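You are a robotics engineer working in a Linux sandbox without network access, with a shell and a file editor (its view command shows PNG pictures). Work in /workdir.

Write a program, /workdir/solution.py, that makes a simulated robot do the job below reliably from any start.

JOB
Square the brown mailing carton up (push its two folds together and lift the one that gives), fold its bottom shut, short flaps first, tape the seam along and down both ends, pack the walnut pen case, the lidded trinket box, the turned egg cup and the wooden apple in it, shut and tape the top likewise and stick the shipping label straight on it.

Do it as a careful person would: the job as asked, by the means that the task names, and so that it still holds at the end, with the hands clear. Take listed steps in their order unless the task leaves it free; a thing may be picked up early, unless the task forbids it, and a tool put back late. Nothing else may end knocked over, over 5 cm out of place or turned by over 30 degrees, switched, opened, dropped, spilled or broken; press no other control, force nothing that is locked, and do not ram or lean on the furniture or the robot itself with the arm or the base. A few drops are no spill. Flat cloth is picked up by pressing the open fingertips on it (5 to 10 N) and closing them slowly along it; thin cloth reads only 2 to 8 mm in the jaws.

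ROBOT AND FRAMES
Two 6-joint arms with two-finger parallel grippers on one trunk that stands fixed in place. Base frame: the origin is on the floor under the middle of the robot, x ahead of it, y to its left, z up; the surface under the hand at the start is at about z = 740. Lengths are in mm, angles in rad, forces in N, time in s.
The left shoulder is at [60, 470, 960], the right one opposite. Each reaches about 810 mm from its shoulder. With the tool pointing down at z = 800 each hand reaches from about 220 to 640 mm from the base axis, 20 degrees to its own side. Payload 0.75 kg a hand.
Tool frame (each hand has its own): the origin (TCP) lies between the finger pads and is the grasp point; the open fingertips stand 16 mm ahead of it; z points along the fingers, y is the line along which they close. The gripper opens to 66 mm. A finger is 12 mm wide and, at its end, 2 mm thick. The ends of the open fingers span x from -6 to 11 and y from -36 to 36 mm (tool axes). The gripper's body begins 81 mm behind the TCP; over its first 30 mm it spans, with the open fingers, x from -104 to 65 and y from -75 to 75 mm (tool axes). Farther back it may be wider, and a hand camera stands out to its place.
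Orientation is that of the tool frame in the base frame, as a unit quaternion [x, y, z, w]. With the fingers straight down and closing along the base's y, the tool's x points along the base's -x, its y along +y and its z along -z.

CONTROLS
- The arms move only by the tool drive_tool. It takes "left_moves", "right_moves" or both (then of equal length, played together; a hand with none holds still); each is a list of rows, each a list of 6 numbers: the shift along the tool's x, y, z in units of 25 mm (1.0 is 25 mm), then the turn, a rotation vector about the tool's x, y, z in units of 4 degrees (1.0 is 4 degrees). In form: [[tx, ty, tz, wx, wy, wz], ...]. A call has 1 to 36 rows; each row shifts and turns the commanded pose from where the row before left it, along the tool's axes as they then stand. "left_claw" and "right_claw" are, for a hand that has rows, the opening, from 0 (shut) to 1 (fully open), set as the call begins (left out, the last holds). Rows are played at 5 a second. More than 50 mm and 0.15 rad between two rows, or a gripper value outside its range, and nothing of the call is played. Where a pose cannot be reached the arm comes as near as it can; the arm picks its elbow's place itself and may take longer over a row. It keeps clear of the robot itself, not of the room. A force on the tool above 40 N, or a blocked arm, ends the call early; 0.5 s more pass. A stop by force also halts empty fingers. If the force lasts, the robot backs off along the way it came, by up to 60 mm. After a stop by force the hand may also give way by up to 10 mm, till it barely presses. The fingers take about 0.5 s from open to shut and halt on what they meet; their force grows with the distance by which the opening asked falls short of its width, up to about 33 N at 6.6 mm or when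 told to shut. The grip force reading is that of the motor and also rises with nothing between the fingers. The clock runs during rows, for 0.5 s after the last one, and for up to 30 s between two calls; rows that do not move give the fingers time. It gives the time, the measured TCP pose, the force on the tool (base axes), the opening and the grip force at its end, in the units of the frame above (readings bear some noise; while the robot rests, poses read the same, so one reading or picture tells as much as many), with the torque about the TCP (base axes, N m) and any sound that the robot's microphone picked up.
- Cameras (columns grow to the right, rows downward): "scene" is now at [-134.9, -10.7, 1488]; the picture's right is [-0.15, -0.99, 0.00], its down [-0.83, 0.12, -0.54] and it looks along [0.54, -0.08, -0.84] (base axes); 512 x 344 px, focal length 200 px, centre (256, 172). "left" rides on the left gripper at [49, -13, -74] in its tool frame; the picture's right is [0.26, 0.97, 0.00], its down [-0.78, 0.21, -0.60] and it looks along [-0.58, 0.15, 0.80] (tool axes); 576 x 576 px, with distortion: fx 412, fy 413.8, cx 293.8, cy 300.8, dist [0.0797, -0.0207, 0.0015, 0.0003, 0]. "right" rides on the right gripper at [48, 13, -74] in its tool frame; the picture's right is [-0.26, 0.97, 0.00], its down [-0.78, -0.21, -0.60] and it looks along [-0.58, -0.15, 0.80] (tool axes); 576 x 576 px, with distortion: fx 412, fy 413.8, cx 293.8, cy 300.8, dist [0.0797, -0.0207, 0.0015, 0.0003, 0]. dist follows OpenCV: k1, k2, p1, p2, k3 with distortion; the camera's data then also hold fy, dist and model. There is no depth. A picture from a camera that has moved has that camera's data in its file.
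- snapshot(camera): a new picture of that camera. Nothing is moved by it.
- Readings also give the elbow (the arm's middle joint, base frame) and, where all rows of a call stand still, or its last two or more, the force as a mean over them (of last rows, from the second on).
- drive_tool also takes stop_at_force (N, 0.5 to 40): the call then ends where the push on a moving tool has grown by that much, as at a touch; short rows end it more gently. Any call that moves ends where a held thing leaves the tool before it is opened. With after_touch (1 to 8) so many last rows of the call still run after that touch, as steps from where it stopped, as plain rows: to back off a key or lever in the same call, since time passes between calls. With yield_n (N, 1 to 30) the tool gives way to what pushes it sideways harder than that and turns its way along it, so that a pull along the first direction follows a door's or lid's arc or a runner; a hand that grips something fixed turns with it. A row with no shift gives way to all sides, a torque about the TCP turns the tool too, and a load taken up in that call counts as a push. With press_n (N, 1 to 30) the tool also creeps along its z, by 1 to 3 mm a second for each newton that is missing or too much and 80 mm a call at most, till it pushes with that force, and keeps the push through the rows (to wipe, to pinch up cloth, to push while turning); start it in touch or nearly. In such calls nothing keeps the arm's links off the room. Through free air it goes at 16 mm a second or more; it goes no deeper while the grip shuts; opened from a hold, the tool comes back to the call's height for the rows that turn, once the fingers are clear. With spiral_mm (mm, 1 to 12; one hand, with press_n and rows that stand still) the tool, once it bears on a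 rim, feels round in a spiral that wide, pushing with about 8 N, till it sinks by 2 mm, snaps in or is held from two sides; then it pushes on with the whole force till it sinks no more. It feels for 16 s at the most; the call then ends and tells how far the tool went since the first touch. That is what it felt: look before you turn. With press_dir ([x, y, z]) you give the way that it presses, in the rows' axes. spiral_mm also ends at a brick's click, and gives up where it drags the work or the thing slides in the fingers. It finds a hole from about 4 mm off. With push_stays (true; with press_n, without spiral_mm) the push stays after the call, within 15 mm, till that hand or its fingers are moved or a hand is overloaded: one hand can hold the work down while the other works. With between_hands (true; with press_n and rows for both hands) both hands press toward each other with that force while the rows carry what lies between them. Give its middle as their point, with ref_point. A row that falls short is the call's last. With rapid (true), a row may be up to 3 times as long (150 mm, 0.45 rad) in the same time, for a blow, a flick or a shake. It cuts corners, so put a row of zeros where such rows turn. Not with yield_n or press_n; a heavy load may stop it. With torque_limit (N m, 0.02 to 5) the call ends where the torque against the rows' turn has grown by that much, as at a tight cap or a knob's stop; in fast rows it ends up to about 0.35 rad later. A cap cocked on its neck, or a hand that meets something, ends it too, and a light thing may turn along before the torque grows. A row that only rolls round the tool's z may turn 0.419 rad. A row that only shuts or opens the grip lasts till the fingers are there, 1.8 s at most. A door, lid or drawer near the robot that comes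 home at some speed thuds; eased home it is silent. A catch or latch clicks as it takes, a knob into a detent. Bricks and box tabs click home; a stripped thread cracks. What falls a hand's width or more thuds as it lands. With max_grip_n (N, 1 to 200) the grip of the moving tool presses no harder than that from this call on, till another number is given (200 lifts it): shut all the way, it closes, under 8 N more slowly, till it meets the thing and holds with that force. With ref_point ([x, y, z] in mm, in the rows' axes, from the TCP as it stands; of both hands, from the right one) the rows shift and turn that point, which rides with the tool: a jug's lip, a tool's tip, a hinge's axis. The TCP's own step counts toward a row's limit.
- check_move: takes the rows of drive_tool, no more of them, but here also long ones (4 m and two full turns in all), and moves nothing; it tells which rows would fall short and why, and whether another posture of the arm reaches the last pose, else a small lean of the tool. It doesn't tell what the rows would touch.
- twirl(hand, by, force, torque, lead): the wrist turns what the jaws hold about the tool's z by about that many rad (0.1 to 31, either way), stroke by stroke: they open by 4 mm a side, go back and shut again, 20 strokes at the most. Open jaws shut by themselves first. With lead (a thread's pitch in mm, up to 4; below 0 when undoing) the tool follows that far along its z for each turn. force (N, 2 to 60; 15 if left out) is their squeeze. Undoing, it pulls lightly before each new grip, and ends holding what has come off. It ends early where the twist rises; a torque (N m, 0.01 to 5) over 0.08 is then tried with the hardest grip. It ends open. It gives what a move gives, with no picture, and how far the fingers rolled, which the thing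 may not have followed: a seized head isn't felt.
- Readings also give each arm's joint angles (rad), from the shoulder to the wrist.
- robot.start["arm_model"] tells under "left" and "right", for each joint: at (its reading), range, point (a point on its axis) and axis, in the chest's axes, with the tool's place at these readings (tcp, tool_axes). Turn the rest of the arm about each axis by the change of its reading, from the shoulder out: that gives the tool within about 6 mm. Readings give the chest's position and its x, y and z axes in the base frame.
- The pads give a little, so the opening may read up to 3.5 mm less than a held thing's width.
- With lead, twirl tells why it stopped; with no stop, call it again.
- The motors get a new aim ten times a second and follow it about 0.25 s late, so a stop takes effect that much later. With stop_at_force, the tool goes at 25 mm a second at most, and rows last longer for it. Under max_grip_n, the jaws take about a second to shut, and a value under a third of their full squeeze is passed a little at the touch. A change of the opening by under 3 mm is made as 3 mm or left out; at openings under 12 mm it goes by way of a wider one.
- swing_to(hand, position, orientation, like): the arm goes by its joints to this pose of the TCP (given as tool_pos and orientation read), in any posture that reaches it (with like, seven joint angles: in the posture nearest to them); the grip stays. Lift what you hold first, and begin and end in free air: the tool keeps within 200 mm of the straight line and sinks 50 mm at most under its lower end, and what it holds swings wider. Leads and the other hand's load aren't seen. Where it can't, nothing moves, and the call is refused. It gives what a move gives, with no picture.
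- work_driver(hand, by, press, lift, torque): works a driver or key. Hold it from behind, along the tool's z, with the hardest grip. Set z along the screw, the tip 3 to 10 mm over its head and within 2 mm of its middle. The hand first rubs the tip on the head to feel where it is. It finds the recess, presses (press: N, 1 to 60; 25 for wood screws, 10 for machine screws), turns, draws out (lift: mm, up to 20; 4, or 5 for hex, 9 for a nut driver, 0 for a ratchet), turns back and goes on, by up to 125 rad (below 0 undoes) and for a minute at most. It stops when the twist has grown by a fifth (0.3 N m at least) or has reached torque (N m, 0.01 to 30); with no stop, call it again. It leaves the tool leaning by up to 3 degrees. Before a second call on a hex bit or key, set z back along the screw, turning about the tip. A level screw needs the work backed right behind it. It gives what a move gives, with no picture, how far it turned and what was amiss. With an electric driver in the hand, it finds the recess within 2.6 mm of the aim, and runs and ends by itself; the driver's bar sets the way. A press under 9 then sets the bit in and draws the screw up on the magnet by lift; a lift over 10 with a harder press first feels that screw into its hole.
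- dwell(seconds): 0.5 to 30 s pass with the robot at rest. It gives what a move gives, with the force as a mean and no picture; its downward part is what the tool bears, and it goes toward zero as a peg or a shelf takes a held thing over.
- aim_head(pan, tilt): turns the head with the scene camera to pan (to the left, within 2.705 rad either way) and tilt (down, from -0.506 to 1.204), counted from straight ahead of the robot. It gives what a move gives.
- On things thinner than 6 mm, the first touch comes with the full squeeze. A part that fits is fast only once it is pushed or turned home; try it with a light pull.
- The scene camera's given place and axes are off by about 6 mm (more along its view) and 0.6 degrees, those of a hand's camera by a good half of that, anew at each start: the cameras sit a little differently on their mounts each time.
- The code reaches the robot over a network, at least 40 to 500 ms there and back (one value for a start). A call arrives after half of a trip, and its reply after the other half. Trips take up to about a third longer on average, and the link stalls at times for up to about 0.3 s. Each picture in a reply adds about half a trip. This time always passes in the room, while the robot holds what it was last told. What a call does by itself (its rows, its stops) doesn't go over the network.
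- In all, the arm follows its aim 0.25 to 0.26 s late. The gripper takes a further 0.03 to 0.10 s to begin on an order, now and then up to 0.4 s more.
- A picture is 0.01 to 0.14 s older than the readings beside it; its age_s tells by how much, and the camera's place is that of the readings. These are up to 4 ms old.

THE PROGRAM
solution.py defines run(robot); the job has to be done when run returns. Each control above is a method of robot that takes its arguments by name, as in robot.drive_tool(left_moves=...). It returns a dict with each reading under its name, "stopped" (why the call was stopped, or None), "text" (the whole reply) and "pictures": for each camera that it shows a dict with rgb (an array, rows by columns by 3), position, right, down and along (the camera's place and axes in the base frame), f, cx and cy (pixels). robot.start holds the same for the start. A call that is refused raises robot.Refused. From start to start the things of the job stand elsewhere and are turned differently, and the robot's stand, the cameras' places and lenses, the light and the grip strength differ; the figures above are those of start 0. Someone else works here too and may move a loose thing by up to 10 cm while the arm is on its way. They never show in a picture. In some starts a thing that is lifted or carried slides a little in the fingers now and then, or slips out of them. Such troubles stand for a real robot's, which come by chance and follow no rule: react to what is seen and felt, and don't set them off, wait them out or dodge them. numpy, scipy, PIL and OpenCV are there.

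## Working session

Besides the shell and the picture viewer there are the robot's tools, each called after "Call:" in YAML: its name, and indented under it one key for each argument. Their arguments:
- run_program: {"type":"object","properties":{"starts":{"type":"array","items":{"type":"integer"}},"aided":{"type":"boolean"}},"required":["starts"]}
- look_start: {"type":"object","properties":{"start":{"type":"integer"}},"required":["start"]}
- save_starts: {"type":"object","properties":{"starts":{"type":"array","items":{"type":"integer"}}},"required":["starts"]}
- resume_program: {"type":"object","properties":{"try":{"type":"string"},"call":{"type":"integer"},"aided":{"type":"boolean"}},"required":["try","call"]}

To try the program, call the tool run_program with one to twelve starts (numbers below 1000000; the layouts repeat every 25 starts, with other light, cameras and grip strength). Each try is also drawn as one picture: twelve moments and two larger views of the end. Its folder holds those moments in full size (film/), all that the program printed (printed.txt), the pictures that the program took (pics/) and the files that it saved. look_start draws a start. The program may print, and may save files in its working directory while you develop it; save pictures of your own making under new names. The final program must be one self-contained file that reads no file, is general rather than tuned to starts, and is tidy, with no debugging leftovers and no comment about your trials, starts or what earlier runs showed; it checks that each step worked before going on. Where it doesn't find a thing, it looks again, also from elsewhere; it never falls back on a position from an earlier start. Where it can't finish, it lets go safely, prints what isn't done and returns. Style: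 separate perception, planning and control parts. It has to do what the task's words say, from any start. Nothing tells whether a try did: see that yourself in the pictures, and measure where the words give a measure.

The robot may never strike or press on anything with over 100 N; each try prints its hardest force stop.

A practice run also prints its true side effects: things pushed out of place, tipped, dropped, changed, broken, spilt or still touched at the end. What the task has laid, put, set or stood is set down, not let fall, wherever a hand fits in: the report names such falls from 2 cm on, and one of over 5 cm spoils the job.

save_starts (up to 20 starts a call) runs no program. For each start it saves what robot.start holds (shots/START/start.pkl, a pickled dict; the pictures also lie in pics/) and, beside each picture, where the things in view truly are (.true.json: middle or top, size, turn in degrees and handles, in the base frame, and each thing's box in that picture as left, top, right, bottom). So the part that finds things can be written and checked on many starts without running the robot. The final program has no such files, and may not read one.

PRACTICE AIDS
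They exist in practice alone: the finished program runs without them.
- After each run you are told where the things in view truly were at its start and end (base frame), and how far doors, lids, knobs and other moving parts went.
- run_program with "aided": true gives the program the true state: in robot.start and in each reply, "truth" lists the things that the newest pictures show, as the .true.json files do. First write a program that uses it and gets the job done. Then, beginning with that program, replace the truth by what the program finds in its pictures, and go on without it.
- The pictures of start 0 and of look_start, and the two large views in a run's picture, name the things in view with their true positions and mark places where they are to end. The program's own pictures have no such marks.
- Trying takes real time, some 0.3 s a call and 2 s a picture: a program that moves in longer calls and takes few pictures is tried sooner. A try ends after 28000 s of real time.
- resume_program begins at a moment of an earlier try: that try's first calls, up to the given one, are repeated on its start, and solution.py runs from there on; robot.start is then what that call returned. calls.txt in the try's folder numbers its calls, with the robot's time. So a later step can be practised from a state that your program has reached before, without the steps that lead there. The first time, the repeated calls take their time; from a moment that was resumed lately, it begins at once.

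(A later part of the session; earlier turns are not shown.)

```bash
cd /workdir && cat src/50_control.py src/60_cell.py
```

```text
# ======================================================================================
# Control
# ======================================================================================


class Hand:
    """What one arm has been told, and what it has read."""

    def __init__(self, name):
        self.name, self.arm = name, Arm(name)
        self.motor = self.read = self.force = self.gap = None
        self.sent = None             # the commanded pose, as the robot counts it
        self.goal = None             # the joint angles wanted, as motor readings
        self.sense = np.zeros(6)     # the way each joint moved last
        self.trim = np.zeros(6)      # correction learnt at the present goal
        self.push = np.zeros(3)      # force that the tool is to exert
        self.point = np.zeros(3)     # where on the tool it does so
        self.load = None             # weight (N) of what it carries, and its place on the tool
        self.held = None             # the name of the thing that it holds, and its pose on the tool

    @property
    def q(self):
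        return self.goal + self.arm.offsets

    @property
    def aim(self):
        return self.arm.tool(self.q)

    @property
    def pose(self):
        return self.arm.tool(self.motor + self.arm.offsets)

    @property
    def carried(self):
        return THINGS[self.held[0]].blocks_at(self.held[1]) if self.held else []

    def balls(self, carried=()):
        return arm_balls(self.arm, self.motor + self.arm.offsets, hand_balls(self.gap, carried))

    def restart(self):
        """Takes the measured pose for the commanded one, as the robot does after a stop."""
        self.sent, self.goal = self.read, self.motor.copy()
        self.sense, self.trim, self.push = np.zeros(6), np.zeros(6), np.zeros(3)

    @property
    def lag(self):
        return self.aim(self.point) - self.pose(self.point)

    def lean_in(self, sideways, upright, press=None):
        """Adds the push that makes up for the tool's lag, up to the given forces. Along press,
        if that is given, the push is just that."""
        free = np.eye(3) if press is None else np.eye(3) - np.outer(unit(press), unit(press))
        values, ways = np.linalg.eigh(self.arm.stiffness(self.q, self.aim(self.point)))
        stiffness = ways * np.minimum(values, 0.8) @ ways.T
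        push = free @ (self.push + 0.8 * stiffness @ free @ self.lag)
        push[:2] *= min(1, sideways / (np.linalg.norm(push[:2]) + 1e-9))
        push[2] = np.clip(push[2], -upright, upright)
        self.push = push if press is None else push + press

    def row(self, q, push=None):
        """The row that leads to true joint angles q, ahead of friction, push and load."""
        goal = q - self.arm.offsets
        step = goal - self.goal
        self.sense = np.clip(self.sense + step / (0.15 * DEG), -1, 1)
        self.trim *= np.exp(-np.abs(step) / (6 * DEG))
        self.goal, tool = goal, self.arm.tool(q)
        if push is not None:
            self.push = np.array(push, float)
        torques = self.arm.torques(q, self.push, tool(self.point))
        if self.load is not None:
            torques += self.arm.torques(q, Z * self.load[0], tool(self.load[1]))
        command = goal + self.trim - self.arm.friction_lag(q, self.sense) + torques / JOINT_STIFFNESS
        target = self.arm.tool(np.clip(command, *(JOINT_RANGE + [0.01, -0.01]).T))
        distance, angle = self.sent.apart(target)
        target = self.sent.toward(target, min(1, 49 / max(distance, 1e-6), 0.147 / max(angle, 1e-6)))
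        change, self.sent = self.sent.inverse() @ target, target
        return [*map(float, change.p / 25), *map(float, turn_vector(change.R) / (4 * DEG))]


class Body:
    """Moves the arms along true poses. Raises Failed where the robot stops them."""

    def __init__(self, robot):
        self.robot, self.sounds = robot, ""
        self.hands = {name: Hand(name) for name in HANDS}
        self.left, self.right = self.hands["left"], self.hands["right"]
        self.take(robot.start)
        for hand in self.hands.values():
            hand.restart()

    def take(self, reply):
        self.reply = reply
        self.sounds += reply.get("heard") or ""
        for name, hand in self.hands.items():
            hand.read = Pose(reply[f"{name}_tool_pos"],
                             Rotation.from_quat(reply[f"{name}_orientation"]).as_matrix())
            rough = np.delete(np.array(reply[f"{name}_joint angles"], float), 2)
            fine = hand.arm.joints(hand.read, rough)
            agree = fine is not None and np.max(np.abs(fine - rough)) < 0.008
            hand.motor = fine if agree else rough
            hand.force = np.array(reply[f"{name}_force"], float)
            hand.gap = reply[f"{name}_finger_gap"]

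    def follow(self, paths, claws=None, pushes=None, **options):
        """Plays joint paths ({hand: one set of angles a row}) together. pushes gives, for a
        hand, the force to exert at each row."""
        count = max(len(path) for path in paths.values())
        for first in range(0, count, 36):
            call = dict(options)
            for hand, path in paths.items():
                force = (pushes or {}).get(hand, [None])
                call[f"{hand.name}_moves"] = [
                    hand.row(path[min(k, len(path) - 1)], force[min(k, len(force) - 1)])
                    for k in range(first, min(first + 36, count))]
                if claws and hand in claws:
                    call[f"{hand.name}_claw"] = float(np.clip(claws[hand] / FULL_GAP, 0, 1))
            self.take(self.robot.drive_tool(**call))
            if self.reply["stopped"]:
                for hand in paths:
                    hand.restart()
                raise Failed(f"the move was stopped ({self.reply['stopped']})")
            if "out of reach" in self.reply["text"]:
                for hand in paths:    # so that the commanded pose is known again
                    hand.restart()
                    self.swing(hand, hand.q)
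                raise Failed("a move fell short")

    def travel(self, hand, corners, speed=170.0, gap=None):
        """Goes through sets of joint angles. Rows can't lead through a straight wrist, so that
        stretch is made by the joints."""
        legs = [[corners[0]]]
        for a, b in zip(corners, corners[1:]):
            if a[4] * b[4] < 0:
                before, after = np.clip((a[4] + np.sign(a[4]) * np.array([-0.2, 0.2])) / (a[4] - b[4]), 0, 1)
                legs[-1].append(a + (b - a) * before)
                legs.append([a + (b - a) * after])
            legs[-1].append(b)
        for leg in legs:
            if leg is not legs[0]:
                self.swing(hand, leg[0])
            self.follow({hand: joint_path(hand.arm, leg, speed)}, None if gap is None else {hand: gap})

    def swing(self, hand, q):
        goal = q - hand.arm.offsets
        target = hand.arm.tool(goal)
        self.take(self.robot.swing_to(
            hand=hand.name, position=target.p.tolist(), like=np.insert(goal, 2, 0.0).tolist(),
            orientation=Rotation.from_matrix(target.R).as_quat().tolist()))
        sense = np.sign(goal - hand.goal)
        hand.restart()
        if self.reply["stopped"] or np.max(np.abs(hand.motor - goal)) > 0.2:
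            raise Failed(f"the {hand.name} arm did not swing through")
        hand.sent, hand.goal, hand.sense = target, goal, sense

    def move(self, goals, speed=120.0, pushes=None, rows=1, **options):
        """Moves hands straight to poses ({hand: pose, or a list of poses}), together."""
        ways = {hand: [hand.aim] + (way if isinstance(way, list) else [way])
                for hand, way in goals.items()}
        paths = straight_paths({hand: (hand.arm, hand.q, way) for hand, way in ways.items()}, speed, rows)
        ramps = {hand: np.linspace(hand.push, force, len(paths[hand]) + 1)[1:]
                 for hand, force in (pushes or {}).items()}
        self.follow(paths, pushes=ramps, **options)

    def press(self, pushes, rows=3):
        """Changes the forces that hands exert ({hand: force}) where they stand."""
        self.move({hand: hand.aim for hand in pushes}, pushes=pushes, rows=rows)

    def trace(self, goals, step=9.0, most=(12, 12), extra=1, gaps=None, press=None):
        """As move, but step by step, pushing as hard as it takes to stay on the way, within
        most (sideways and upright, N), and with the force press if that is given. extra more
        steps are spent at the end. gaps gives a hand's openings along the way."""
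        ways = {hand: (hand.arm, hand.q, [hand.aim] + (way if isinstance(way, list) else [way]))
                for hand, way in goals.items()}
        paths = straight_paths(ways, step / (2 * ROW_TIME), spin=0.06)
        count = len(next(iter(paths.values())))
        for k in range(0, count + 2 * extra, 2):
            for hand in goals:
                hand.lean_in(*most, press)
            claws = {hand: np.interp((k + 2) / count, np.linspace(0, 1, len(each)), each)
                     for hand, each in (gaps or {}).items()}
            self.follow({hand: path[k:k + 2] or path[-1:] for hand, path in paths.items()}, claws)

    def settle(self, *hands, within=1.2):
        """Corrects the command until the free-moving hands read where they should be."""
        for _ in range(4):
            off = [hand for hand in hands if np.any(np.array(hand.pose.apart(hand.aim))
                                                    > [within, 0.6 * within * DEG])]
            if not off:
                return
            for hand in off:
                miss = hand.goal - hand.motor
                clear = np.abs(miss) > 0.08 * DEG
                gain = np.where(miss * hand.sense < 0, 0.4, 0.8) * clear    # less where a joint turns back
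                hand.sense = np.where(clear, np.sign(miss), hand.sense)
                hand.trim = np.clip(hand.trim + gain * miss, -3 * DEG, 3 * DEG)
            self.follow({hand: [hand.q] for hand in off})

    def claw(self, gap, *hands):
        self.follow({hand: [hand.q] * 4 for hand in hands}, dict.fromkeys(hands, gap))

    def wait(self, seconds):
        self.take(self.robot.dwell(seconds=seconds))

    def aim_head(self, pan, tilt):
        self.take(self.robot.aim_head(pan=pan, tilt=tilt))


class Eyes:
    """Takes pictures, corrected for what is known of each camera, with the robot masked out."""

    def __init__(self, body):
        self.body, self.gains, self.head_error = body, {}, Pose()

    def view(self, hand=None):
        """A view from a hand's camera, or from the head's."""
        name = hand.name if hand else "scene"
        picture = self.body.robot.snapshot(camera=name)["pictures"][name]
        view = View(picture, hand and hand.name, hand and hand.motor.copy(), self.gains.get(name, 1.0))
        if hand:
            motor = hand.arm.joints(view.pose @ CAMERA_MOUNT[name].inverse(), hand.motor)
            if motor is not None and np.max(np.abs(motor - hand.motor)) < 0.03:
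                view.motor = motor
            view.pose = camera_pose(hand.arm, view.motor)
            view.hide_fingers(view.pose @ hand.arm.mount.inverse(), hand.gap)
        else:
            view.pose = view.pose @ self.head_error
        for other in self.body.hands.values():
            if other is not hand:
                view.hide(other.balls())
        return view


# ======================================================================================
# The job: keeping track of the scene and getting about in it
# ======================================================================================


class Cell:
    """The robot, and what it knows of the table and the things on it."""

    def __init__(self, robot):
        self.body = Body(robot)
        self.eyes = Eyes(self.body)
        self.left, self.right = self.body.left, self.body.right
        self.fixtures, self.table, self.gun_home = STAND + [UNSEEN], None, None
        self.things, self.packed, self.carton = {}, {}, None     # packed: poses in the carton's frame

    def planner(self, without=()):
        return Planner(self.left.arm, self.right.arm, self.fixtures + blocks_of(self.things, without))

    def carton_blocks(self, carton=None):
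        """The carton's blocks, and those of what is in it."""
        carton = carton or self.carton
        if carton is None:
            return []
        return carton.blocks() + [part.placed(carton.pose) for part in blocks_of(self.packed)]

    # ---- getting about

    def other(self, hand):
        return self.left if hand is self.right else self.right

    def go(self, hand, q, gap=None):
        """Takes a hand to joint angles q, clear of everything, and opens it to gap."""
        room = Room([TABLE_TOP] + self.fixtures + blocks_of(self.things) + self.carton_blocks(),
                    self.other(hand).balls(self.other(hand).carried))
        balls = hand_balls(hand.gap if gap is None else gap, hand.carried)
        self.body.travel(hand, plan_route(hand.arm, balls, hand.q, q, room, hand.held), gap=gap)

    def begin(self, way):
        """Takes a hand to the start of its way, and returns that hand."""
        hand = self.body.hands[way.arm.name]
        self.go(hand, way.start, None if hand.held else way.gap)
        return hand

    def alone(self, way):
        """As begin, with the other hand out of the way."""
        self.park(self.other(self.body.hands[way.arm.name]))
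        return self.begin(way)

    def free_hands(self):
        return [hand for hand in (self.left, self.right) if not hand.held and not hand.push.any()]

    def parked(self):
        return [hand for hand in (self.left, self.right) if np.abs(hand.q - PARKED[hand.name]).max() < 0.2]

    def park(self, *hands):
        """Takes the given hands, or both, out of the way, unless they hold or press something."""
        for hand in hands or (self.left, self.right):
            if hand in self.free_hands() and hand not in self.parked():
                self.go(hand, PARKED[hand.name])
                if hand.gap < 45:
                    self.body.claw(FULL_GAP, hand)

    # ---- seeing

    def calibrate(self):
        """Finds the flat carton and measures the cameras and the arms against it."""
        body, eyes, arms = self.body, self.eyes, {name: hand.arm for name, hand in self.body.hands.items()}
        body.follow({hand: joint_path(hand.arm, [hand.q, PARKED[name]]) for name, hand in body.hands.items()},
                    dict.fromkeys(body.hands.values(), FULL_GAP))
        for pan, tilt in ((-0.25, 0.9), (-0.6, 0.9), (0.2, 0.9)):
            body.aim_head(pan, tilt)
            flat = find_on_table(eyes.view(), {"card": list(FLAT_BOXES)}, np.pi, facing=-SQUARE)
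            if flat:
                break
        else:
            raise Failed("the flat carton isn't to be seen")
        outlines, fingertips = [], []
        for name, hand in body.hands.items():
            views, hand.arm.errors = [], np.zeros(12)
            for q in in_turn(hand.q, calibration_postures(hand.arm, flat(FLAT_MIDDLE))):
                self.go(hand, q)
                views.append(eyes.view(hand))
            self.park(hand)
            eyes.gains[name] = colour_gains(views, flat)
            for view in views:
                view.balance(eyes.gains[name])
            outlines += filter(None, [lock_on(view, flat(FLAT_BOXES)) for view in views])
            fingertips.append(Fingertips(views))
        if min(sum(outline.view.hand == name for outline in outlines) for name in HANDS) < 4:
            raise Failed("the hands' cameras don't show the flat carton well")
        flat, misses = calibrate(arms, outlines, fingertips, flat)
        if max(misses[:len(outlines)]) > 2.5:
            raise Failed("the pictures of the flat carton don't agree")
        body.aim_head(-0.25, 0.9)
        eyes.head_error = Pose()
        head = eyes.view()
        eyes.gains["scene"] = colour_gains([head], flat)
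        head.balance(eyes.gains["scene"])
        eyes.head_error = head_error(head, flat)
        self.carton, self.table = lying_carton(flat, FLAT_LEAN), find_table(head)

    def solids(self, without=()):
        """What may hide a thing or be taken for it: the carton and the other things."""
        carton = [] if self.carton is None or "carton" in without else list(self.carton.boxes())
        held = {hand.held[0]: hand.pose @ hand.held[1] for hand in (self.left, self.right) if hand.held}
        return carton + [points for name, pose in {**self.things, **held}.items() if name not in without
                         for solids in placed_looks(THINGS[name].looks, pose).values() for points in solids]

    def sight(self, name, view, anywhere=False):
        """Notes where the view shows a thing, near its known place or anywhere. False if nowhere."""
        thing = THINGS[name]
        pose = find_on_table(view, thing.looks, thing.symmetry, None if anywhere else self.things[name],
                             self.solids([name]))
        if pose:
            self.things[name] = pose
        return bool(pose)

    def seek(self, names):
        """Finds things with the head's camera, and failing that with those of the hands."""
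        head = self.eyes.view()
        missing = [name for name in list(names) if not (name in self.things and self.sight(name, head))]
        if missing:
            self.park()
            head = self.eyes.view()
            missing = [name for name in missing if not self.sight(name, head, True)]
        for x, y in ((420, 130), (600, 0), (600, -250), (400, -550), (330, -200)):
            if missing:
                hand = self.alone(self.planner().viewing([hand.arm for hand in self.free_hands()], on_table(x, y).p, 380,
                                                         [Z - 0.4 * X, Z - X], self.carton_blocks()))
                view = self.eyes.view(hand)
                missing = [name for name in missing if not self.sight(name, view, True)]
        if missing:
            raise Failed(f"the {missing[0]} isn't to be seen")

    def approach(self, name, plan):
        """Takes a hand to the start of the first of the ways that plan() gives for a thing, and
        plans anew by what its camera shows there, or on the way. Returns the hand and the ways, or None."""
        sure = False
        for _ in range(5):
            ways = plan()
            if not ways:
                return None
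            first, before = ways[0], self.things[name]
            if not (sure or faces(first, before(THINGS[name].skin))):
                first = self.planner().viewing([first.arm], before.p, 270, [Z + k * unit(first.arm.shoulder - before.p)
                                               for k in (0.5, 1, 2, 4)], self.carton_blocks())
            hand = self.alone(first)
            if sure:
                return hand, ways
            self.body.settle(hand, within=2.5)
            sure = self.sight(name, self.eyes.view(hand)) and self.things[name].apart(before)[0] < 18
            if not sure:
                self.park(hand)
                self.seek([name])
        raise Failed(f"the {name} isn't where it seems to be")

    def has_slid(self, hand, by):
        """Whether what a hand holds is seen to have shifted by that much anywhere; that is noted."""
        name, before = hand.held
        views = [self.eyes.view(each) for each in (None, self.other(hand))]
        now = fit_held(views, THINGS[name].looks, hand.pose, before, self.solids([name])) or before
        slid = np.abs(now(THINGS[name].skin) - before(THINGS[name].skin)).max() > by
        if slid:
            hand.held = name, now
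        return slid

    def track(self, *hands, flaps=(), slack=16.0):
        """Notes where the head, the parked hands and the given ones see the carton, and the angles
        of the given flaps. It is looked for within slack of where it should be, then farther off."""
        views = [self.eyes.view(hand) for hand in (None, *hands, *self.parked())]
        others = self.solids(["carton"])
        carton = fit_carton(views, self.carton, others, flaps, slack)
        if carton is None:
            guess = find_carton(views[0], self.carton, others)
            carton = guess and fit_carton(views, guess, others, flaps, slack)
        if carton is None:
            raise Failed("the carton isn't as it should be")
        self.carton = carton
        return carton
```

```bash
cd /workdir && cat src/62_handling.py src/64_carton.py
```

```text
# ======================================================================================
# The job: handling the loose things
# ======================================================================================


def grip_on(cell, hand, name, pose):
    """Shuts a hand on a thing that stands at pose, and checks by the fingers' gap that it has it."""
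    cell.body.claw(0, hand)
    if not -7 < hand.gap - THINGS[name].width < 4:
        raise Failed(f"the fingers missed the {name}")
    hand.held = (name, hand.aim.inverse() @ pose)
    del cell.things[name]


def let_go(cell, hand, gap, pose):
    """Opens a hand, which leaves the thing that it held at pose."""
    name = hand.held[0]
    if hand.gap < THINGS[name].width - 12:
        raise Failed(f"the {name} has slipped out")
    cell.body.claw(gap, hand)
    hand.held = hand.load = None
    cell.things[name] = pose


def item_ways(cell, name, goals, tilts, rise=20, without=()):
    carton = cell.carton
    if carton.flaps[0, 0] < -45 * DEG:    # spread flaps give way
        carton = carton.folded(1.2 * SPREAD)
    return cell.planner([name, *without]).moving(THINGS[name], cell.things[name], goals,
                                                 cell.carton_blocks(carton), tilts, rise)


def move_item(cell, name, goals, tilts, rise=20):
    """Sets an item at the best of goals(), which gives (cost, pose) pairs, and returns its pose
    there. None if no hand can do that."""
    body, ready = cell.body, cell.approach(name, lambda: item_ways(cell, name, goals(), tilts, rise))
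    if not ready:
        return None
    hand, (take, put) = ready
    body.move({hand: take[1].backed(45)})
    body.settle(hand)
    body.move({hand: take[1]}, 50)
    body.settle(hand)
    grip_on(cell, hand, name, take.detail)
    body.move({hand: take[2]}, 80)
    put_down(cell, put)
    return put.detail


def put_down(cell, way):
    body, hand = cell.body, cell.begin(way)
    body.move({hand: way[1]}, 80)
    body.settle(hand)
    body.move({hand: way[2].shifted(0.5 * Z)}, 30)
    let_go(cell, hand, way.gap, way.detail)
    body.move({hand: way[3]}, 80)


def rake(cell, name):
    """Draws an item that is too far to be gripped nearer."""
    body = cell.body
    hand, (way,) = cell.approach(
        name, lambda: [cell.planner([name]).raking(THINGS[name], cell.things[name], cell.carton_blocks())])
    body.move({hand: way[1]}, 50)
    body.settle(hand)
    body.trace({hand: way[2]}, 14, (6, 6))
    cell.things[name] = way.detail[-1]
    body.move({hand: way[3]}, 60, pushes={hand: 0 * Z})


def take_gun(cell):
    """Lifts the tape gun with the right hand, and returns the pose in which it lay."""
    body, hand = cell.body, cell.right
    _, (way,) = cell.approach("tape gun", lambda: [cell.planner(["tape gun"]).taking_gun(cell.things["tape gun"])])
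    pose = cell.things["tape gun"]
    body.move({hand: way[1].backed(35)})
    body.settle(hand)
    body.move({hand: way[1]}, 40)
    body.settle(hand)
    grip_on(cell, hand, "tape gun", way.detail)
    hand.load = (5.0, hand.held[1]([25, 0, 29]))
    body.move({hand: way[2:]}, 60)
    return pose


def lay_gun(cell, pose):
    body, hand = cell.body, cell.right
    for look in (True, False):
        way = cell.planner().taking_gun(pose, hand.held[1].inverse())
        cell.go(hand, hand.arm.joints(way[-1], way.start))
        body.settle(hand)
        if not (look and cell.has_slid(hand, 8)):
            break
    body.move({hand: way[-2:1:-1]}, 60)
    hand.load = (2.0, hand.load[1])
    body.move({hand: way[1]}, 40)
    hand.load = None
    body.press({hand: 0 * Z}, 2)
    let_go(cell, hand, way.gap, way.detail)
    body.move({hand: way[0]})


def release(cell, hand):
    """Frees a hand from whatever it was doing: it sets down what it holds, opens and draws back."""
    body = cell.body
    hand.point = np.zeros(3)
    if hand in cell.parked():
        return
    body.press({hand: 0 * Z}, 2)
    if hand.held and hand.gap < THINGS[hand.held[0]].width - 12:
        name, held = hand.held
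        cell.things[name] = on_table(*(hand.pose @ held).p[:2], (hand.pose @ held).yaw)
        hand.held = hand.load = None
    if not hand.held:
        body.claw(max(hand.gap, 24) if hand.gap > 0.5 else 0, hand)
        away = (hand.aim.backed(back).shifted(up * Z) for back, up in ((60, 25), (60, 0), (0, 60), (25, 10)))
        pose = next((pose for pose in away if hand.arm.spare(hand.arm.joints(pose, hand.q)) > 0), hand.aim)
        body.move({hand: pose}, 60)
    elif hand.held[0] == "tape gun":
        lay_gun(cell, cell.gun_home)
    else:
        name, held = hand.held
        spots = spots_for(cell, name, now=hand.aim @ held)
        way = cell.planner().putting(hand.arm, THINGS[name], held.inverse(), spots, cell.carton_blocks())
        if not way:
            raise Failed(f"there is no place to set the {name} down")
        put_down(cell, way)


def gun_room(cell):
    """The room that it takes to lift the gun where it lies."""
    way = cell.planner(["tape gun", *ITEMS]).taking_gun(cell.things["tape gun"])
    return swept_room([way], [part for pose in way[1:] for part in GUN.blocks_at(pose @ GUN_GRIP.inverse())])


def spots_for(cell, name, keep_free=None, count=30, now=None):
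    """Free places for a thing that stands on the table, or else is at the pose now."""
    rooms = [Room(blocks_of(cell.things, [name]) + cell.carton_blocks() + cell.fixtures), keep_free,
             name in ITEMS and gun_room(cell)]
    return free_spots(name, now or cell.things[name], cell.table, list(filter(None, rooms)), count)


def put_aside(cell, name, keep_free):
    """Moves a thing out of the room that is to be kept free. False if that can't be done now."""
    if name in ITEMS:
        return bool(move_item(cell, name, lambda: spots_for(cell, name, keep_free), ALL_GRIPS))
    for _, spot in spots_for(cell, name, keep_free):
        try:
            cell.planner([name]).taking_gun(spot)
        except Failed:
            continue
        take_gun(cell)
        lay_gun(cell, spot)
        return True
    return False


def clear(cell, keep_free, names):
    """Puts the named things aside, and with them the items that hem them in."""
    names = list(names)
    hemming = [name for name in ITEMS if name in cell.things and name not in names
               and any(cell.things[name].apart(cell.things[other])[0] < 120 for other in names)]
    while names:
        moved = next((name for name in names + hemming if put_aside(cell, name, keep_free)), None)
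        if moved is None:
            raise Failed(f"there is no way to put the {names[0]} aside")
        (names if moved in names else hemming).remove(moved)


def pack(cell, name):
    """Puts an item in its place in the carton. If need be it is first brought to a handier place,
    and other items are cleared out of its way."""
    thing, shoulder = THINGS[name], cell.right.arm.shoulder

    def slot():
        return [(0, cell.carton.pose @ Pose(np.add(SLOTS[name], FLOOR * Z)))]

    def handier():
        now = cell.things[name].p
        return [(cost, spot) for cost, spot in spots_for(cell, name, count=400) if np.linalg.norm(spot.p - now) > 30
                and np.linalg.norm(spot.p - shoulder) < max(np.linalg.norm(now - shoulder) - 25, 560)]

    for _ in range(6):
        cell.park()
        cell.track()
        cell.seek([each for each in ITEMS if each not in cell.packed])
        pose = move_item(cell, name, slot, UPRIGHT_GRIPS, 100)
        if pose:
            cell.packed[name] = cell.carton.pose.inverse() @ cell.things.pop(name)
            return
        if move_item(cell, name, handier, ALL_GRIPS):
            continue
        ways, passed = item_ways(cell, name, handier(), ALL_GRIPS, without=ITEMS), [cell.things[name]]
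        if not ways and thing.symmetry:
            ways = [cell.planner(ITEMS).raking(thing, cell.things[name], cell.carton_blocks())]
            passed = ways[0].detail
        if not ways:
            break
        keep_free = swept_room(ways[:1], [part for each in passed for part in thing.blocks_at(each)])
        others = [each for each in ITEMS if each in cell.things and each != name
                  and intrudes(keep_free, each, cell.things[each])]
        if others:
            clear(cell, keep_free, others)
        elif thing.symmetry:
            rake(cell, name)
    raise Failed(f"the {name} can't be brought to the carton")


# ======================================================================================
# The job: working on the carton
# ======================================================================================


def slide(cell, goal):
    """Slides the flat carton to goal with two fingertips on it."""
    body = cell.body
    way = cell.planner().sliding(cell.carton.place, goal)
    hand = cell.alone(way)
    body.move({hand: way[1]}, 40)
    body.press({hand: -6 * Z})
    body.trace({hand: way[2]}, 14, (9, 9), extra=2, press=-6 * Z)
    body.press({hand: -2 * Z})
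    body.move({hand: way[2].backed(60)}, 60, pushes={hand: 0 * Z})
    cell.carton = lying_carton(goal, FLAT_LEAN)


def open_out(cell, force):
    """Pushes the flat carton's folds together with force and lifts the right one till the short
    walls stand at 78 degrees. Returns with both hands on it, or False if it doesn't give."""
    body, left, right = cell.body, cell.left, cell.right
    for look in (True, False):
        stop, lift = cell.planner().squaring(cell.carton.place)
        cell.begin(stop)
        cell.begin(lift)
        if look:
            cell.track(left, right)
    place = cell.carton.place
    along = place.R[:, 0]

    def raise_fold(leans, push, speed):
        diagonal = unit(place.R @ [LONG + SHORT * np.cos(leans[-1] * DEG), 0, SHORT * np.sin(leans[-1] * DEG)])
        body.move({left: [stop[1]] * len(leans), right: [fold_pose(place, lean) for lean in leans]}, speed, rows=4,
                  pushes={left: max(push - 3, 0.8 * push) * along - 8 * Z, right: -push * diagonal})

    body.move({left: stop_pose(place, 8, 15), right: lift[1].shifted(14 * Z)})
    body.move({left: stop_pose(place, 8, 2), right: lift[1].shifted(2 * Z)}, 40)
    body.move({left: stop[1], right: fold_pose(place, 2).shifted(3 * along)}, 20)
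    body.settle(right, within=0.6)
    body.press({left: -8 * Z}, 4)
    for leans, push in (([2], 6), ([2], 13), ([7], 13)):
        raise_fold(leans, push, 20)
    before = right.pose.p
    for leans, push in (([7], force), ([10, 14], 16), ([18, 22, 26, 30], 8)):
        raise_fold(leans, push, 15)
    if not 8 < (before - right.pose.p) @ along < 45:
        raise_fold([22, 14, 7, 2], 8, 30)
        body.press({left: 0 * Z, right: 0 * Z}, 5)
        body.move({left: [stop_pose(place, 8, 2), stop[0]], right: [lift[1], lift[0]]}, 60)
        return False
    raise_fold([35, 40, 45, 50], 5, 40)
    raise_fold([57, 64, 71, 78], 3, 40)
    return True


def overfold(cell, place, first, last):
    """With the right fingers on the carton's upper fold, at lean first, folds it on to last and
    lets it spring back (angles in degrees)."""
    body, left, right = cell.body, cell.left, cell.right

    def inward(lean, force):
        return {right: -force * place.R @ [np.cos(lean * DEG), 0, np.sin(lean * DEG)]}

    def arc(start, end, count):
        return [fold_pose(place, lean, np.interp(lean, [107, 142], [55, 62])) for lean in np.linspace(start, end, count)]

    body.move({right: fold_pose(place, first + 3, 55)}, 20, rows=4, pushes=inward(first, 16))
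    if left.push.any():
        body.press({left: 0 * Z})
        body.move({left: [left.aim.shifted(10 * Z - 6 * place.R[:, 0]), left.aim.backed(170)]})
    body.move({right: arc(first + 3, 92, 4)}, 40, pushes=inward(84, 12))
    body.move({right: arc(95, 106, 4)}, 40, pushes=inward(88, 4))
    body.move({right: arc(107, last, 7)}, 40, pushes={right: 0 * Z})
    body.wait(8)
    body.move({right: arc(last, 100, 6) + [fold_pose(place, lean, over).shifted(up * Z) for lean, over, up
                                           in ((90, 45, 4), (75, 35, 12), (70, 35, 70))]}, 40)
    cell.carton = lying_carton(place @ Pose([-20, 0, 0]), SQUARE)
    cell.park()
    cell.track(slack=30)


def square_up(cell):
    """Opens the flat carton out and folds it so far over that it springs back to square."""
    body, right, fold_to = cell.body, cell.right, 142
    if cell.track().lean < 10 * DEG:
        if not any(open_out(cell, force) for force in (24, 28, 32)):
            raise Failed("the carton's folds don't give")
        place = cell.carton.place
        body.move({right: [fold_pose(place, 76, over) for over in (-10, 10, 30, 50)]}, 100,
                  pushes={right: -4 * place.R @ [np.cos(55 * DEG), 0, np.sin(55 * DEG)]})
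        overfold(cell, place, 76, fold_to)
    for _ in range(3):
        lean, place = cell.carton.lean / DEG, cell.carton.place
        if lean > 85:
            break
        fold_to = min(fold_to + 91 - lean, 158)
        cell.go(right, right.arm.joints(fold_pose(place, lean - 8, 45).shifted(40 * Z)), FULL_GAP)
        body.move({right: [fold_pose(place, lean - 8, 45).shifted(8 * Z), fold_pose(place, lean, 55)]}, 40)
        overfold(cell, place, lean, fold_to)
    if abs(cell.carton.lean - SQUARE) > 10 * DEG:
        raise Failed("the carton doesn't stay square")


def stand_up(cell):
    """Stands the lying carton at the place of work, its near end up."""
    body, hand = cell.body, cell.right
    cell.park()
    way = cell.planner().standing_up(cell.track())
    cell.begin(way)
    body.move({hand: way[1:3]}, 80)
    body.settle(hand)
    body.claw(0, hand)
    if not 0.5 < hand.gap < 9:
        raise Failed("the fingers missed the carton's wall")
    body.move({hand: way[3]}, 60)
    body.move({hand: way[4:-3]})
    body.move({hand: way[-3].shifted(2 * Z)}, 40)
    body.settle(hand)
    body.claw(44, hand)
    cell.carton = way.detail
    body.move({hand: way[-2:]}, 80)
    cell.park()
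    cell.track()


def tip_over(cell):
    """Lays the standing carton on its side, its open end toward the robot."""
    body = cell.body
    cell.park()
    ways = {cell.begin(way): way for way in cell.planner().tipping(cell.track())}

    def squeeze(index):
        return {hand: -7 * way.detail[index] for hand, way in ways.items()}

    body.move({hand: way[1].shifted(5 * way.detail[0]) for hand, way in ways.items()}, 60)
    body.settle(*ways)
    body.move({hand: way[1] for hand, way in ways.items()}, 20, rows=8, pushes=squeeze(0))
    body.move({hand: way[2] for hand, way in ways.items()}, 50)
    body.move({hand: way[3:-2] for hand, way in ways.items()}, 70, pushes=squeeze(-1))
    body.move({hand: way[-2] for hand, way in ways.items()}, 30)
    body.move({hand: way[-2].shifted(3 * way.detail[-1]) for hand, way in ways.items()}, 20, rows=6,
              pushes=dict.fromkeys(ways, 0 * Z))
    cell.carton = cell.carton.placed(TIPPED).over().resting()
    body.move({hand: way[-1] for hand, way in ways.items()}, 60)
    cell.park()
    cell.track()


def spread_flaps(cell):
    """Bends both long flaps out, so that the gripper fits into the carton."""
    body = cell.body
    cell.park()
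    ways = {cell.begin(way): way for way in cell.planner().spreading(cell.track(flaps=[0, 2]))}
    body.move({hand: way[1] for hand, way in ways.items()}, 60)
    body.settle(*ways)
    body.trace({hand: way[2:] for hand, way in ways.items()}, most=(6, 10))
    body.move({hand: [way[8], way[6], way[5], way[5].shifted(50 * Z)] for hand, way in ways.items()}, 60,
              pushes=dict.fromkeys(ways, 0 * Z))
    cell.carton = cell.carton.folded(SPREAD)
    cell.park()
    if cell.track(flaps=[0, 2]).flaps[0, ::2].max() > -45 * DEG:
        raise Failed("the flaps don't stay spread")


def raise_flaps(cell):
    """Brings the spread flaps upright again."""
    body = cell.body
    cell.park()
    ways = {cell.begin(way): way for way in cell.planner().raising(cell.track(flaps=[0, 2]))}
    body.move({hand: way[1] for hand, way in ways.items()}, 60)
    body.settle(*ways)
    body.claw(0, *ways)
    if not all(0.5 < hand.gap < 9 for hand in ways):
        raise Failed("the fingers missed a flap")
    body.trace({hand: way[2:] for hand, way in ways.items()}, most=(6, 8))
    body.move({hand: way[-3] for hand, way in ways.items()}, 60, pushes=dict.fromkeys(ways, 0 * Z))
    body.claw(30, *ways)
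    body.move({hand: hand.aim.backed(60) for hand in ways})
    cell.carton = cell.carton.folded(np.array([-9, 0, -9, 0]))
    cell.park()
    if cell.track(flaps=[0, 2]).flaps[0, ::2].min() < -28 * DEG:
        raise Failed("the flaps don't stay up")


def fold_flaps(cell):
    """Folds the short flaps in, and the long ones so far over them that they keep them down."""
    body, left, right = cell.body, cell.left, cell.right
    cell.park()
    carton = cell.track(flaps=[0, 2])
    shut, spread = cell.planner().folding_short(carton)
    cell.begin(spread)
    cell.begin(shut)
    body.trace({left: shut.poses, right: spread.poses})
    body.trace({right: [tip_at(carton.pose([0, -22, z]), spread[-1].R) for z in (47, 34)]}, 5)
    body.move({left: [left.aim.backed(25), left.aim.backed(100)]}, pushes={left: 0 * Z})
    cell.carton.flaps[0, 1::2] = 98 * DEG

    pinch = cell.planner().pinching_long(cell.track())
    cell.begin(pinch)
    body.move({left: pinch[1]}, 60)
    body.settle(left)
    body.claw(0, left)
    if not 0.5 < left.gap < 9:
        raise Failed("the fingers missed the long flap")
    body.trace({left: pinch[2:-2]}, most=(6, 8))
    body.move({right: right.aim.shifted(110 * Z)}, pushes={right: 0 * Z})
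    cell.carton.flaps[0, 1:] = np.array([88, 62, 88]) * DEG

    push = cell.planner().pushing_long(cell.track())
    cell.begin(push)
    body.trace({right: push[1:], left: [left.aim] * len(push[1:])}, 8, (12, 9))
    body.move({left: pinch[-2]}, 60, pushes={left: 0 * Z})
    body.claw(16, left)
    body.move({left: pinch[-1]}, 60)
    body.move({right: push[-2:3:-1] + [push[4].backed(110)]}, pushes={right: 0 * Z})
    cell.carton = cell.carton.folded(np.array([50, 88, 38, 88]))
    cell.park(right)

    press = cell.planner().pressing_long(cell.track())
    cell.begin(press)
    body.trace({left: press[1:]}, 9, (8, 10))
    body.move({left: press[-2:1:-1] + [press[2].backed(50)]}, pushes={left: 0 * Z})
    cell.carton = cell.carton.folded(np.array([50, 88, 48, 88]))


def hold_shut(cell):
    """Presses both long flaps down with the left hand, and leaves it there."""
    body, hand = cell.body, cell.left
    way = cell.planner().holding_shut(cell.track())
    cell.begin(way)
    body.move({hand: way[1]}, 50)
    body.trace({hand: way[2:]}, 7, (6, 16), extra=2, gaps={hand: [66, 50, 38, 34]})
    if (hand.pose.p - way[-1].p)[2] > 7:
        raise Failed("the flaps don't go down")
    cell.carton = Carton(cell.carton.pose, SQUARE, cell.carton.flaps).folded(90)
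```

```bash
cd /workdir && cat src/66_taping.py src/70_job.py; cat ex/dev.py
```

```text
# ======================================================================================
# The job: tape and label
# ======================================================================================


def run_tape(cell):
    """With the gun in the right hand and the left on the flaps: tapes up the far wall, along the
    seam and down the near wall, and cuts the tape there."""
    body, left, right = cell.body, cell.left, cell.right
    cell.begin(cell.planner().taping(cell.carton))
    body.settle(right, within=2.5)
    carton = cell.track()
    cell.has_slid(right, 3)
    grip = right.held[1].inverse()
    if np.linalg.norm(grip(FINGERTIP * Z) - GUN_GRIP(FINGERTIP * Z)) > 10 or grip.apart(GUN_GRIP)[1] > 32 * DEG:
        raise Failed("the tape gun has slid in the fingers")
    way = cell.planner().taping(carton, grip)
    ahead, across = -carton.pose.R[:, 0], carton.pose.R[:, 1]
    out, top, rise = END + ROLLER_RADIUS, LID + ROLLER_RADIUS, way.detail
    right.point = right.held[1](ROLLER)

    def roller():
        return carton.pose.inverse()(right.pose(right.point))

    def tool(*stage):
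        return roller_pose(carton, *stage) @ grip

    def roll(stages, press=None):
        for stage in stages:
            right.lean_in(12, 12, press)
            body.move({right: tool(*stage)}, 60, rows=2)

    body.sounds = ""
    for force in (4.5, 6, 7.5):
        roll([(out + 10, -6, 125), (out + 6, -6, 138), (out + 4, -6, 138)])
        roll([(out, -6, 138)] * 2, force * ahead)
        if roller()[0] < out - 13:
            raise Failed("the roller doesn't meet the carton")
        roll([(out, z, 138) for z in (4, 14, 25)], force * ahead)
        if "rip" in body.sounds:
            break
        body.move({right: tool(out + 12, 25, 138)}, 40, rows=3, pushes={right: 0 * Z})
    else:
        raise Failed("the tape doesn't catch")
    roll([(out, 38, 128), (out, 48, 120)], 3.5 * ahead)
    sideways = right.push @ across * across
    for k in range(10):
        body.move({right: tool(114, 56 + 2 * k, 115)}, 40, rows=2,
                  pushes={right: (3.5 + 0.4 * k) * ahead + sideways + 2 * Z})
        if roller()[0] < 98:
            break
    else:
        raise Failed("the roller doesn't get over the edge")
    body.move({right: tool(roller()[0], top, 105)}, rows=2, pushes={right: sideways - 4 * Z})
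    roll([(85, top, 95), (85, top, 90)], -8 * Z)
    body.press({right: sideways - 8 * Z}, 2)

    body.move({left: left.aim.shifted(30 * Z)}, 40, pushes={left: 0 * Z})
    aside = cell.planner().holding_aside(carton)
    cell.begin(aside)
    body.move({left: aside[1]}, 40)
    body.press({left: -18 * Z}, 4)

    roll([(85, top, 70)] + [(x, top, 50) for x in (85, 65, 35, 0, -35, -65, -90)] + [(-100, top, 40)], -5 * Z)
    right.push[2] = 0
    roll([(-112, 59, rise + 12), (-out - 1, 53, rise + 5)])
    for _ in range(5):
        if roller()[0] > 4 - out:
            roll([(-out - 3, 52, rise + 5)])
    roll([(-out - 1, 40, rise)])
    roll([(-out, z, rise) for z in (32, 20, 6, -4)], -3.5 * ahead)
    for angle in (38, 46, 55, 62, 68):
        if "snap" not in body.sounds:
            roll([(-out, -4, angle)], -3.5 * ahead)
    body.move({right: way[-1]}, 30, pushes={right: 0 * Z})
    right.point = np.zeros(3)
    body.move({right: way[-1].shifted(60 * Z)}, 50)
    body.press({left: 0 * Z}, 2)
    body.move({left: left.aim.backed(90)})


def check_tape(cell):
    """Looks at the seam and at both ends."""
    cell.park()
    carton = cell.track()
    for end, hand in ((-1, cell.left), (1, cell.right)):
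        outward, across = end * carton.pose.R[:, 0], carton.pose.R[:, 1]
        directions = [outward + up * Z + side * across for up in (1.0, 1.5) for side in (0, -0.4, 0.4)]
        cell.begin(cell.planner().viewing([hand.arm], carton.pose([end * (END - 15), 0, LID]), 280, directions,
                                          cell.carton_blocks()))
        view = cell.eyes.view(hand)
        cell.park(hand)
        for points in ([[end * x, 0, LID] for x in range(5, 100, 10)], [[end * END, 0, z] for z in range(24, 46, 4)]):
            share = taped_share(view, carton, points)
            if share is not None and share < 0.5:
                raise Failed("the tape isn't on all of the seam")


def stick_label(cell):
    """Takes the label off its feeder, lays it along the seam and presses it on."""
    body = cell.body
    cell.park()
    cell.track()
    cell.seek(["label"])
    hand, (take, lay, press) = cell.approach(
        "label", lambda: cell.planner(["label"]).labelling(cell.things["label"], cell.carton))
    body.settle(hand)
    body.move({hand: take[1]}, 40)
    body.settle(hand)
    body.claw(0, hand)
    body.move({hand: take[2]}, 20)
    body.move({hand: take[3]}, 40)
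    cell.go(hand, lay.start)
    body.settle(hand)
    body.move({hand: lay[1:-1]}, 20)
    body.settle(hand)

    presser, goal = cell.begin(press), lay.detail
    for x in (38, 10, -15, -40):
        spot = press[1].shifted(goal.R @ [x - 38, 0, 0])
        body.move({presser: spot.shifted(24 * Z)}, 60)
        body.move({presser: spot}, 30)
        body.press({presser: -5 * Z})
        if x == 38:
            body.claw(lay.gap, hand)
            body.move({hand: hand.aim.shifted(goal.R @ [-25, 0, 2])}, 15)
            body.move({hand: hand.aim.backed(70)})
            cell.park(hand)
        body.move({presser: spot.shifted(24 * Z)}, 30, pushes={presser: 0 * Z})
    body.move({presser: presser.aim.backed(80)})
    cell.park()


# ======================================================================================
# The job: its steps
# ======================================================================================


class Job:
    def __init__(self, robot):
        self.cell = Cell(robot)

    def steps(self):
        cell = self.cell
        return [("look round", self.look_round),
                ("make room", self.make_room),
                ("square the carton up", lambda: square_up(cell)),
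                ("stand it bottom up", lambda: stand_up(cell)),
                ("fold the bottom shut", lambda: fold_flaps(cell)),
                ("tape the bottom", self.tape),
                ("tip the carton over", lambda: tip_over(cell)),
                ("stand it upright", lambda: stand_up(cell)),
                ("spread the flaps", lambda: spread_flaps(cell)),
                *[(f"pack the {name}", lambda name=name: pack(cell, name)) for name in ITEMS],
                ("raise the flaps", lambda: raise_flaps(cell)),
                ("fold the top shut", lambda: fold_flaps(cell)),
                ("tape the top", lambda: self.tape(cell.gun_home)),
                ("stick the label on", lambda: stick_label(cell))]

    def look_round(self):
        cell = self.cell
        cell.calibrate()
        cell.seek(THINGS)
        cell.fixtures, cell.gun_home = STAND + [backdrop(cell.things)], cell.things["tape gun"]

    def make_room(self):
        """Puts aside what stands in the way, and slides the carton to where both hands reach it."""
        cell = self.cell
        for _ in range(4):
            cell.park()
            start = cell.track().place
            cell.seek(THINGS)
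            place, ways, blocks, loose = plan_workplace(cell.left.arm, cell.right.arm, cell.fixtures, cell.things, start)
            loose += [name for name in ITEMS if name not in loose and intrudes(gun_room(cell), name, cell.things[name])]
            if place is start and not loose:
                return
            clear(cell, swept_room(ways, blocks), loose)
            if place is not start:
                slide(cell, place)
        raise Failed("the table doesn't come clear")

    def tape(self, home=None):
        cell = self.cell
        cell.park(cell.right)
        cell.seek(["tape gun"])
        hold_shut(cell)
        pose = take_gun(cell)
        run_tape(cell)
        cell.park(cell.left)
        lay_gun(cell, home or pose)
        check_tape(cell)

    def recover(self):
        """Lets go of everything and takes the hands out of the way, as far as that can be done."""
        cell = self.cell
        for hand in (cell.right, cell.left):
            for act in (lambda: release(cell, hand), lambda: cell.park(hand)):
                for _ in range(2):
                    if self.attempt("let go", act):
                        break

    def attempt(self, what, act):
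        try:
            act()
            return True
        except (Failed, self.cell.body.robot.Refused) as trouble:
            print(f"Trouble with the step '{what}': {trouble}.")
            return False

    def do(self, what, step):
        """Tries a step up to four times. False if it can't be done."""
        for _ in range(4):
            if self.attempt(what, step):
                return True
            self.recover()
        return False


def run(robot):
    job = Job(robot)
    steps = job.steps()
    for index, (what, step) in enumerate(steps):
        if not job.do(what, step):
            print("Not done: " + ", ".join(what for what, _ in steps[index:]) + ".")
            return
    print("The carton is packed, taped and labelled.")


# ---------------------------------------------------------------- development harness
import pickle, os, sys, json, time, glob, traceback
np.set_printoptions(precision=1, suppress=True, linewidth=220)
DEV = dict(src=None, call=0, stop=None, last=None, quiet=False)
class _P(pickle.Pickler):
    def persistent_id(s, o):
        if isinstance(o, Tap): return 'TAP'
        return o.__name__ if isinstance(o, type) and globals().get(o.__name__) is o else None
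class _U(pickle.Unpickler):
    def persistent_load(s, n): return globals()[n]
def dump(o, path):
    with open(path, 'wb') as f: _P(f).dump(o)
def undump(path): return _U(open(path, 'rb')).load()
def rundir(k):
    a, _, b = str(k).partition('_'); return glob.glob('/workdir/runs/%03d_start%s' % (int(a), b or '*'))[0]
def chain(k):
    """[(folder, first own call, last call used)] from the oldest on"""
    out, upto = [], 10 ** 9
    while k is not None:
        d = rundir(k); m = json.load(open(d + '/parent.json')); out.insert(0, (d, m['call'], upto)); k, upto = m['src'], min(upto, m['call'])
    return out
def records(k):
    R = {}
    for d, a, b in chain(k):
        with open(d + '/rec.pkl', 'rb') as f:
            while True:
                try: r = pickle.load(f)
                except Exception: break
                if r[0] <= b: R[r[0]] = r[1:]
    return R
def packed(rep):
    rep = dict(rep)
    if rep.get('pictures'): rep['pictures'] = {k: dict(p, rgb=cv2.imencode('.png', np.asarray(p['rgb']), [cv2.IMWRITE_PNG_COMPRESSION, 1])[1]) for k, p in rep['pictures'].items()}
    return rep
def unpacked(rep):
    rep = dict(rep)
    if rep.get('pictures'): rep['pictures'] = {k: dict(p, rgb=cv2.imdecode(p['rgb'], 1)) for k, p in rep['pictures'].items()}
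    return rep
class Ended(BaseException): pass
LOGF = None
def log(*a):
    global LOGF
    if DEV['quiet']: return
    LOGF = LOGF or open('log.txt', 'w')
    print(TAP.n, *a, file=LOGF, flush=True)
class Tap:
    def __init__(s, robot, rec):
        s.r, s.rec, s.n, s.T, s.t, s.W = robot, rec, 0, {}, 0, Pose(); s.Refused = robot.Refused
        s.start = unpacked(rec[0][2]) if rec else robot.start; s.f = open('rec.pkl', 'wb'); s.note(s.start); s.warned = 0
        if not rec: pickle.dump((0, 'start', {}, packed(s.start)), s.f)
    def note(s, rep):
        s.t = rep.get('time', s.t)
        for t in rep.get('truth') or []: s.T[t['name'].replace('brown mailing carton', 'c').strip()] = dict(t, n=s.n)
    def __getattr__(s, k):
        if k.startswith('__'): raise AttributeError(k)
        def f(**a):
            if s.n < DEV['call']:
                s.n += 1; name, args, rep = s.rec[s.n]
                same = name == k and set(args) == set(a) and all(np.shape(a[x]) == np.shape(args[x]) and (isinstance(a[x], str) or np.allclose(a[x], args[x], atol=.02)) for x in a)
                if not same:
                    print('REPLAY DIVERGES at', s.n, name, k); raise Ended
                if isinstance(rep, str): raise s.Refused(rep)
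                rep = unpacked(rep)
            else:
                if DEV['stop'] and s.n >= DEV['stop']: raise Ended
                try: rep = getattr(s.r, k)(**a)
                except s.Refused as e:
                    s.n += DEV.get('refused_counts', 1); log('REFUSED', k, e); pickle.dump((s.n, k, a, str(e)), s.f); raise
                s.n += 1; pickle.dump((s.n, k, a, packed(rep)), s.f); s.f.flush()
            s.note(rep)
            if rep.get('stopped'): log('STOP', rep['stopped'])
            elif k != 'snapshot':
                for l in rep.get('text', '').split('\n'):
                    if l and 'joints allow' not in l and not l.startswith(('time', 'left_', 'right_', 'chest', 'head pan')): log('TEXT', l[:160])
            else: log('snap', a['camera'], angles())
            return rep
        return f
def angles():
    return ' '.join('%s=%.0f' % (''.join(w[0] for w in k.split()[1:]), t['now']) for k, t in sorted(TAP.T.items()) if 'now' in t and k[:2] == 'c ' and t['n'] == TAP.n)
def where():
    f, out = sys._getframe(2), []
    while f and len(out) < 2:
        if f.f_code.co_name not in ('follow', 'move', 'press', 'w', 'travel', 'go', 'alone', '<listcomp>', '<dictcomp>', '<genexpr>', '<lambda>'): out.append('%s:%d' % (f.f_code.co_name, f.f_lineno))
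        f = f.f_back
    return '<'.join(out)
def wrap_(cls, name, after):
    old = getattr(cls, name) if cls else globals()[name]
    def w(*a, **k):
        t = time.process_time()
        try: r = old(*a, **k)
        except Failed as e:
            after(e, time.process_time() - t, *a, **k); raise
        after(r, time.process_time() - t, *a, **k); return r
    setattr(cls, name, w) if cls else globals().__setitem__(name, w)
def _follow(r, t, b, paths, *a, **k):
    log('t%.0f' % TAP.t, where(), *['| %s %s lag %s F %s push %s gap %.1f' % (h.name[0], h.pose(h.point), h.lag, np.round(h.force).astype(int), h.push, h.gap) for h in paths])
TRUE = {'tape gun': 'red tape gun', 'label': 'shipping label', 'trinket box': 'lidded trinket box', 'apple': 'wooden apple', 'pen case': 'walnut pen case', 'egg cup': 'turned egg cup'}
def _sight(r, t, c, name, view, *a, **k):
    T = TAP.T.get(TRUE[name]); P = c.things.get(name); e = ''
    if T and P and r is True:
        Q = TAP.W @ Pose(T['centre'], rz((T['yaw'] + 90 * (name == 'label')) * DEG)); s = THINGS[name].symmetry
        e = 'err %s %.1f age %d' % ((P.p - Q.p)[:2], wrap(P.yaw - Q.yaw, s) / DEG if s else 0, TAP.n - T['n'])
    log('SIGHT', name, view.hand, r, P and P.p[:2], P and round(P.yaw / DEG), e, '%.1fs' % t)
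def carton_error(c):
    mine = np.array([b.pose.p for b in c.blocks()[::3]]); e = []
    for k in ('c', 'c right wall', 'c back wall', 'c left wall'):
        T = TAP.T.get(k)
        if T and T['n'] >= TAP.n - 3:
            d = mine - TAP.W(T['centre']); e.append(d[np.linalg.norm(d, axis=1).argmin()])
    T = TAP.T.get('c')
    return 'err %s spread %.1f yaw %.1f' % (np.mean(e, 0), np.abs(e - np.mean(e, 0)).max(), wrap(c.pose.yaw - TAP.W.yaw - T['yaw'] * DEG, np.pi) / DEG) if e and T else ''
def _track(r, t, c, *h, **k):
    if isinstance(r, Failed): return log('TRACK FAILED', where())
    log('TRACK', where(), r.pose.p, 'yaw %.1f lean %.1f' % (r.pose.yaw / DEG, r.lean / DEG), np.round(r.flaps[0] / DEG), carton_error(r), '%.1fs' % t)
def _cal(r, t, c):
    if isinstance(r, Failed): return
    T = TAP.T.get('c')
    if T: TAP.W = c.carton.place @ on_table(*T['centre'][:2], T['yaw'] * DEG).inverse()
    log('CAL', c.carton.place.p, c.carton.pose.yaw / DEG, 'W', TAP.W([400, -150, 740]) - [400, -150, 740], TAP.W.yaw / DEG, c.eyes.head_error.p, c.table.tolist(), '%.1fs' % t)
    for h in c.body.hands.values(): log('CAL', h.name, h.arm.errors[:6] / DEG, h.arm.errors[6:9])
wrap_(Body, 'follow', _follow); wrap_(Cell, 'sight', _sight); wrap_(Cell, 'track', _track); wrap_(Cell, 'calibrate', _cal)
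wrap_(None, 'calibrate', lambda r, t, *a: log('CALMISS', np.round(r[1], 1).tolist()))
wrap_(None, 'plan_workplace', lambda r, t, *a: log('WORKPLACE', r if isinstance(r, Failed) else (r[0].p, r[0].yaw / DEG, r[3]), '%.1fs' % t))
wrap_(Planner, 'way', lambda r, t, p, what, *a, **k: where().count('ways:') or not what or log('WAY', what, r if isinstance(r, Failed) else 'room %.0f cost %.0f %s' % (r.room, r.cost, r.arm.name)))
wrap_(Planner, 'moving', lambda r, t, *a, **k: log('MOVING', r and [(w.arm.name, round(w.room), w.detail.p[:2], round(np.arccos(-w[1].R[2, 2]) / DEG)) for w in r], '%.1fs' % t))
wrap_(None, 'fit_held', lambda r, t, v, l, tool, held, *a: log('HELD', r and (r.p - held.p, turn_vector(r.R @ held.R.T) / DEG), '%.1fs' % t))
_print = print
def print(*a, **k):
    _print(*a, **k)
    if 'file' not in k and 'TAP' in globals():
        log('PRINT', *a)
        if sys.exc_info()[0]: log('  at', ' > '.join('%s:%d' % (f.name, f.lineno) for f in traceback.extract_tb(sys.exc_info()[2]) if f.name != 'w'))
def run(robot):
    global TAP, JOB
    rec = records(DEV['src']) if DEV['src'] else None
    json.dump(dict(src=DEV['src'], call=DEV['call']), open('parent.json', 'w'))
    TAP = Tap(robot, rec); first = 0
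    cks = sorted((int(f.split('_')[-1][:-4]), f) for d, a, b in (chain(DEV['src']) if rec else []) for f in glob.glob(d + '/ck_*.pkl') if a <= int(f.split('_')[-1][:-4]) <= min(b, DEV.get('frm', DEV['call'])))
    if cks:
        TAP.n = cks[-1][0]; what, JOB, TAP.T, TAP.W, TAP.t = undump(cks[-1][1]); first = [w for w, _ in JOB.steps()].index(what)
        new = Job(TAP)
        for get in (lambda j: j, lambda j: j.cell, lambda j: j.cell.body, lambda j: j.cell.left, lambda j: j.cell.right, lambda j: j.cell.eyes):
            for k, v in vars(get(new)).items(): vars(get(JOB)).setdefault(k, v)
    else: JOB = Job(TAP)
    steps = JOB.steps()
    try:
        for i in range(first, len(steps)):
            what, step = steps[i]
            if TAP.n >= DEV['call']: dump((what, JOB, TAP.T, TAP.W, TAP.t), 'ck_%02d_%04d.pkl' % (i, TAP.n))
            log('STEP', i, what, 't%.0f' % TAP.t)
            if not JOB.do(what, step):
                print('Not done from', what, 'call', TAP.n); return
            if what == DEV['last']: break
    except Ended: pass
    print('ended at call', TAP.n)
_recover = Job.recover
def recover(job, *a):
    DEV['tries'] = DEV.get('tries', 0) - 1
    print('failed at call', TAP.n)
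    if DEV['tries'] < 0: raise Ended
    return _recover(job, *a)
Job.recover = recover
```

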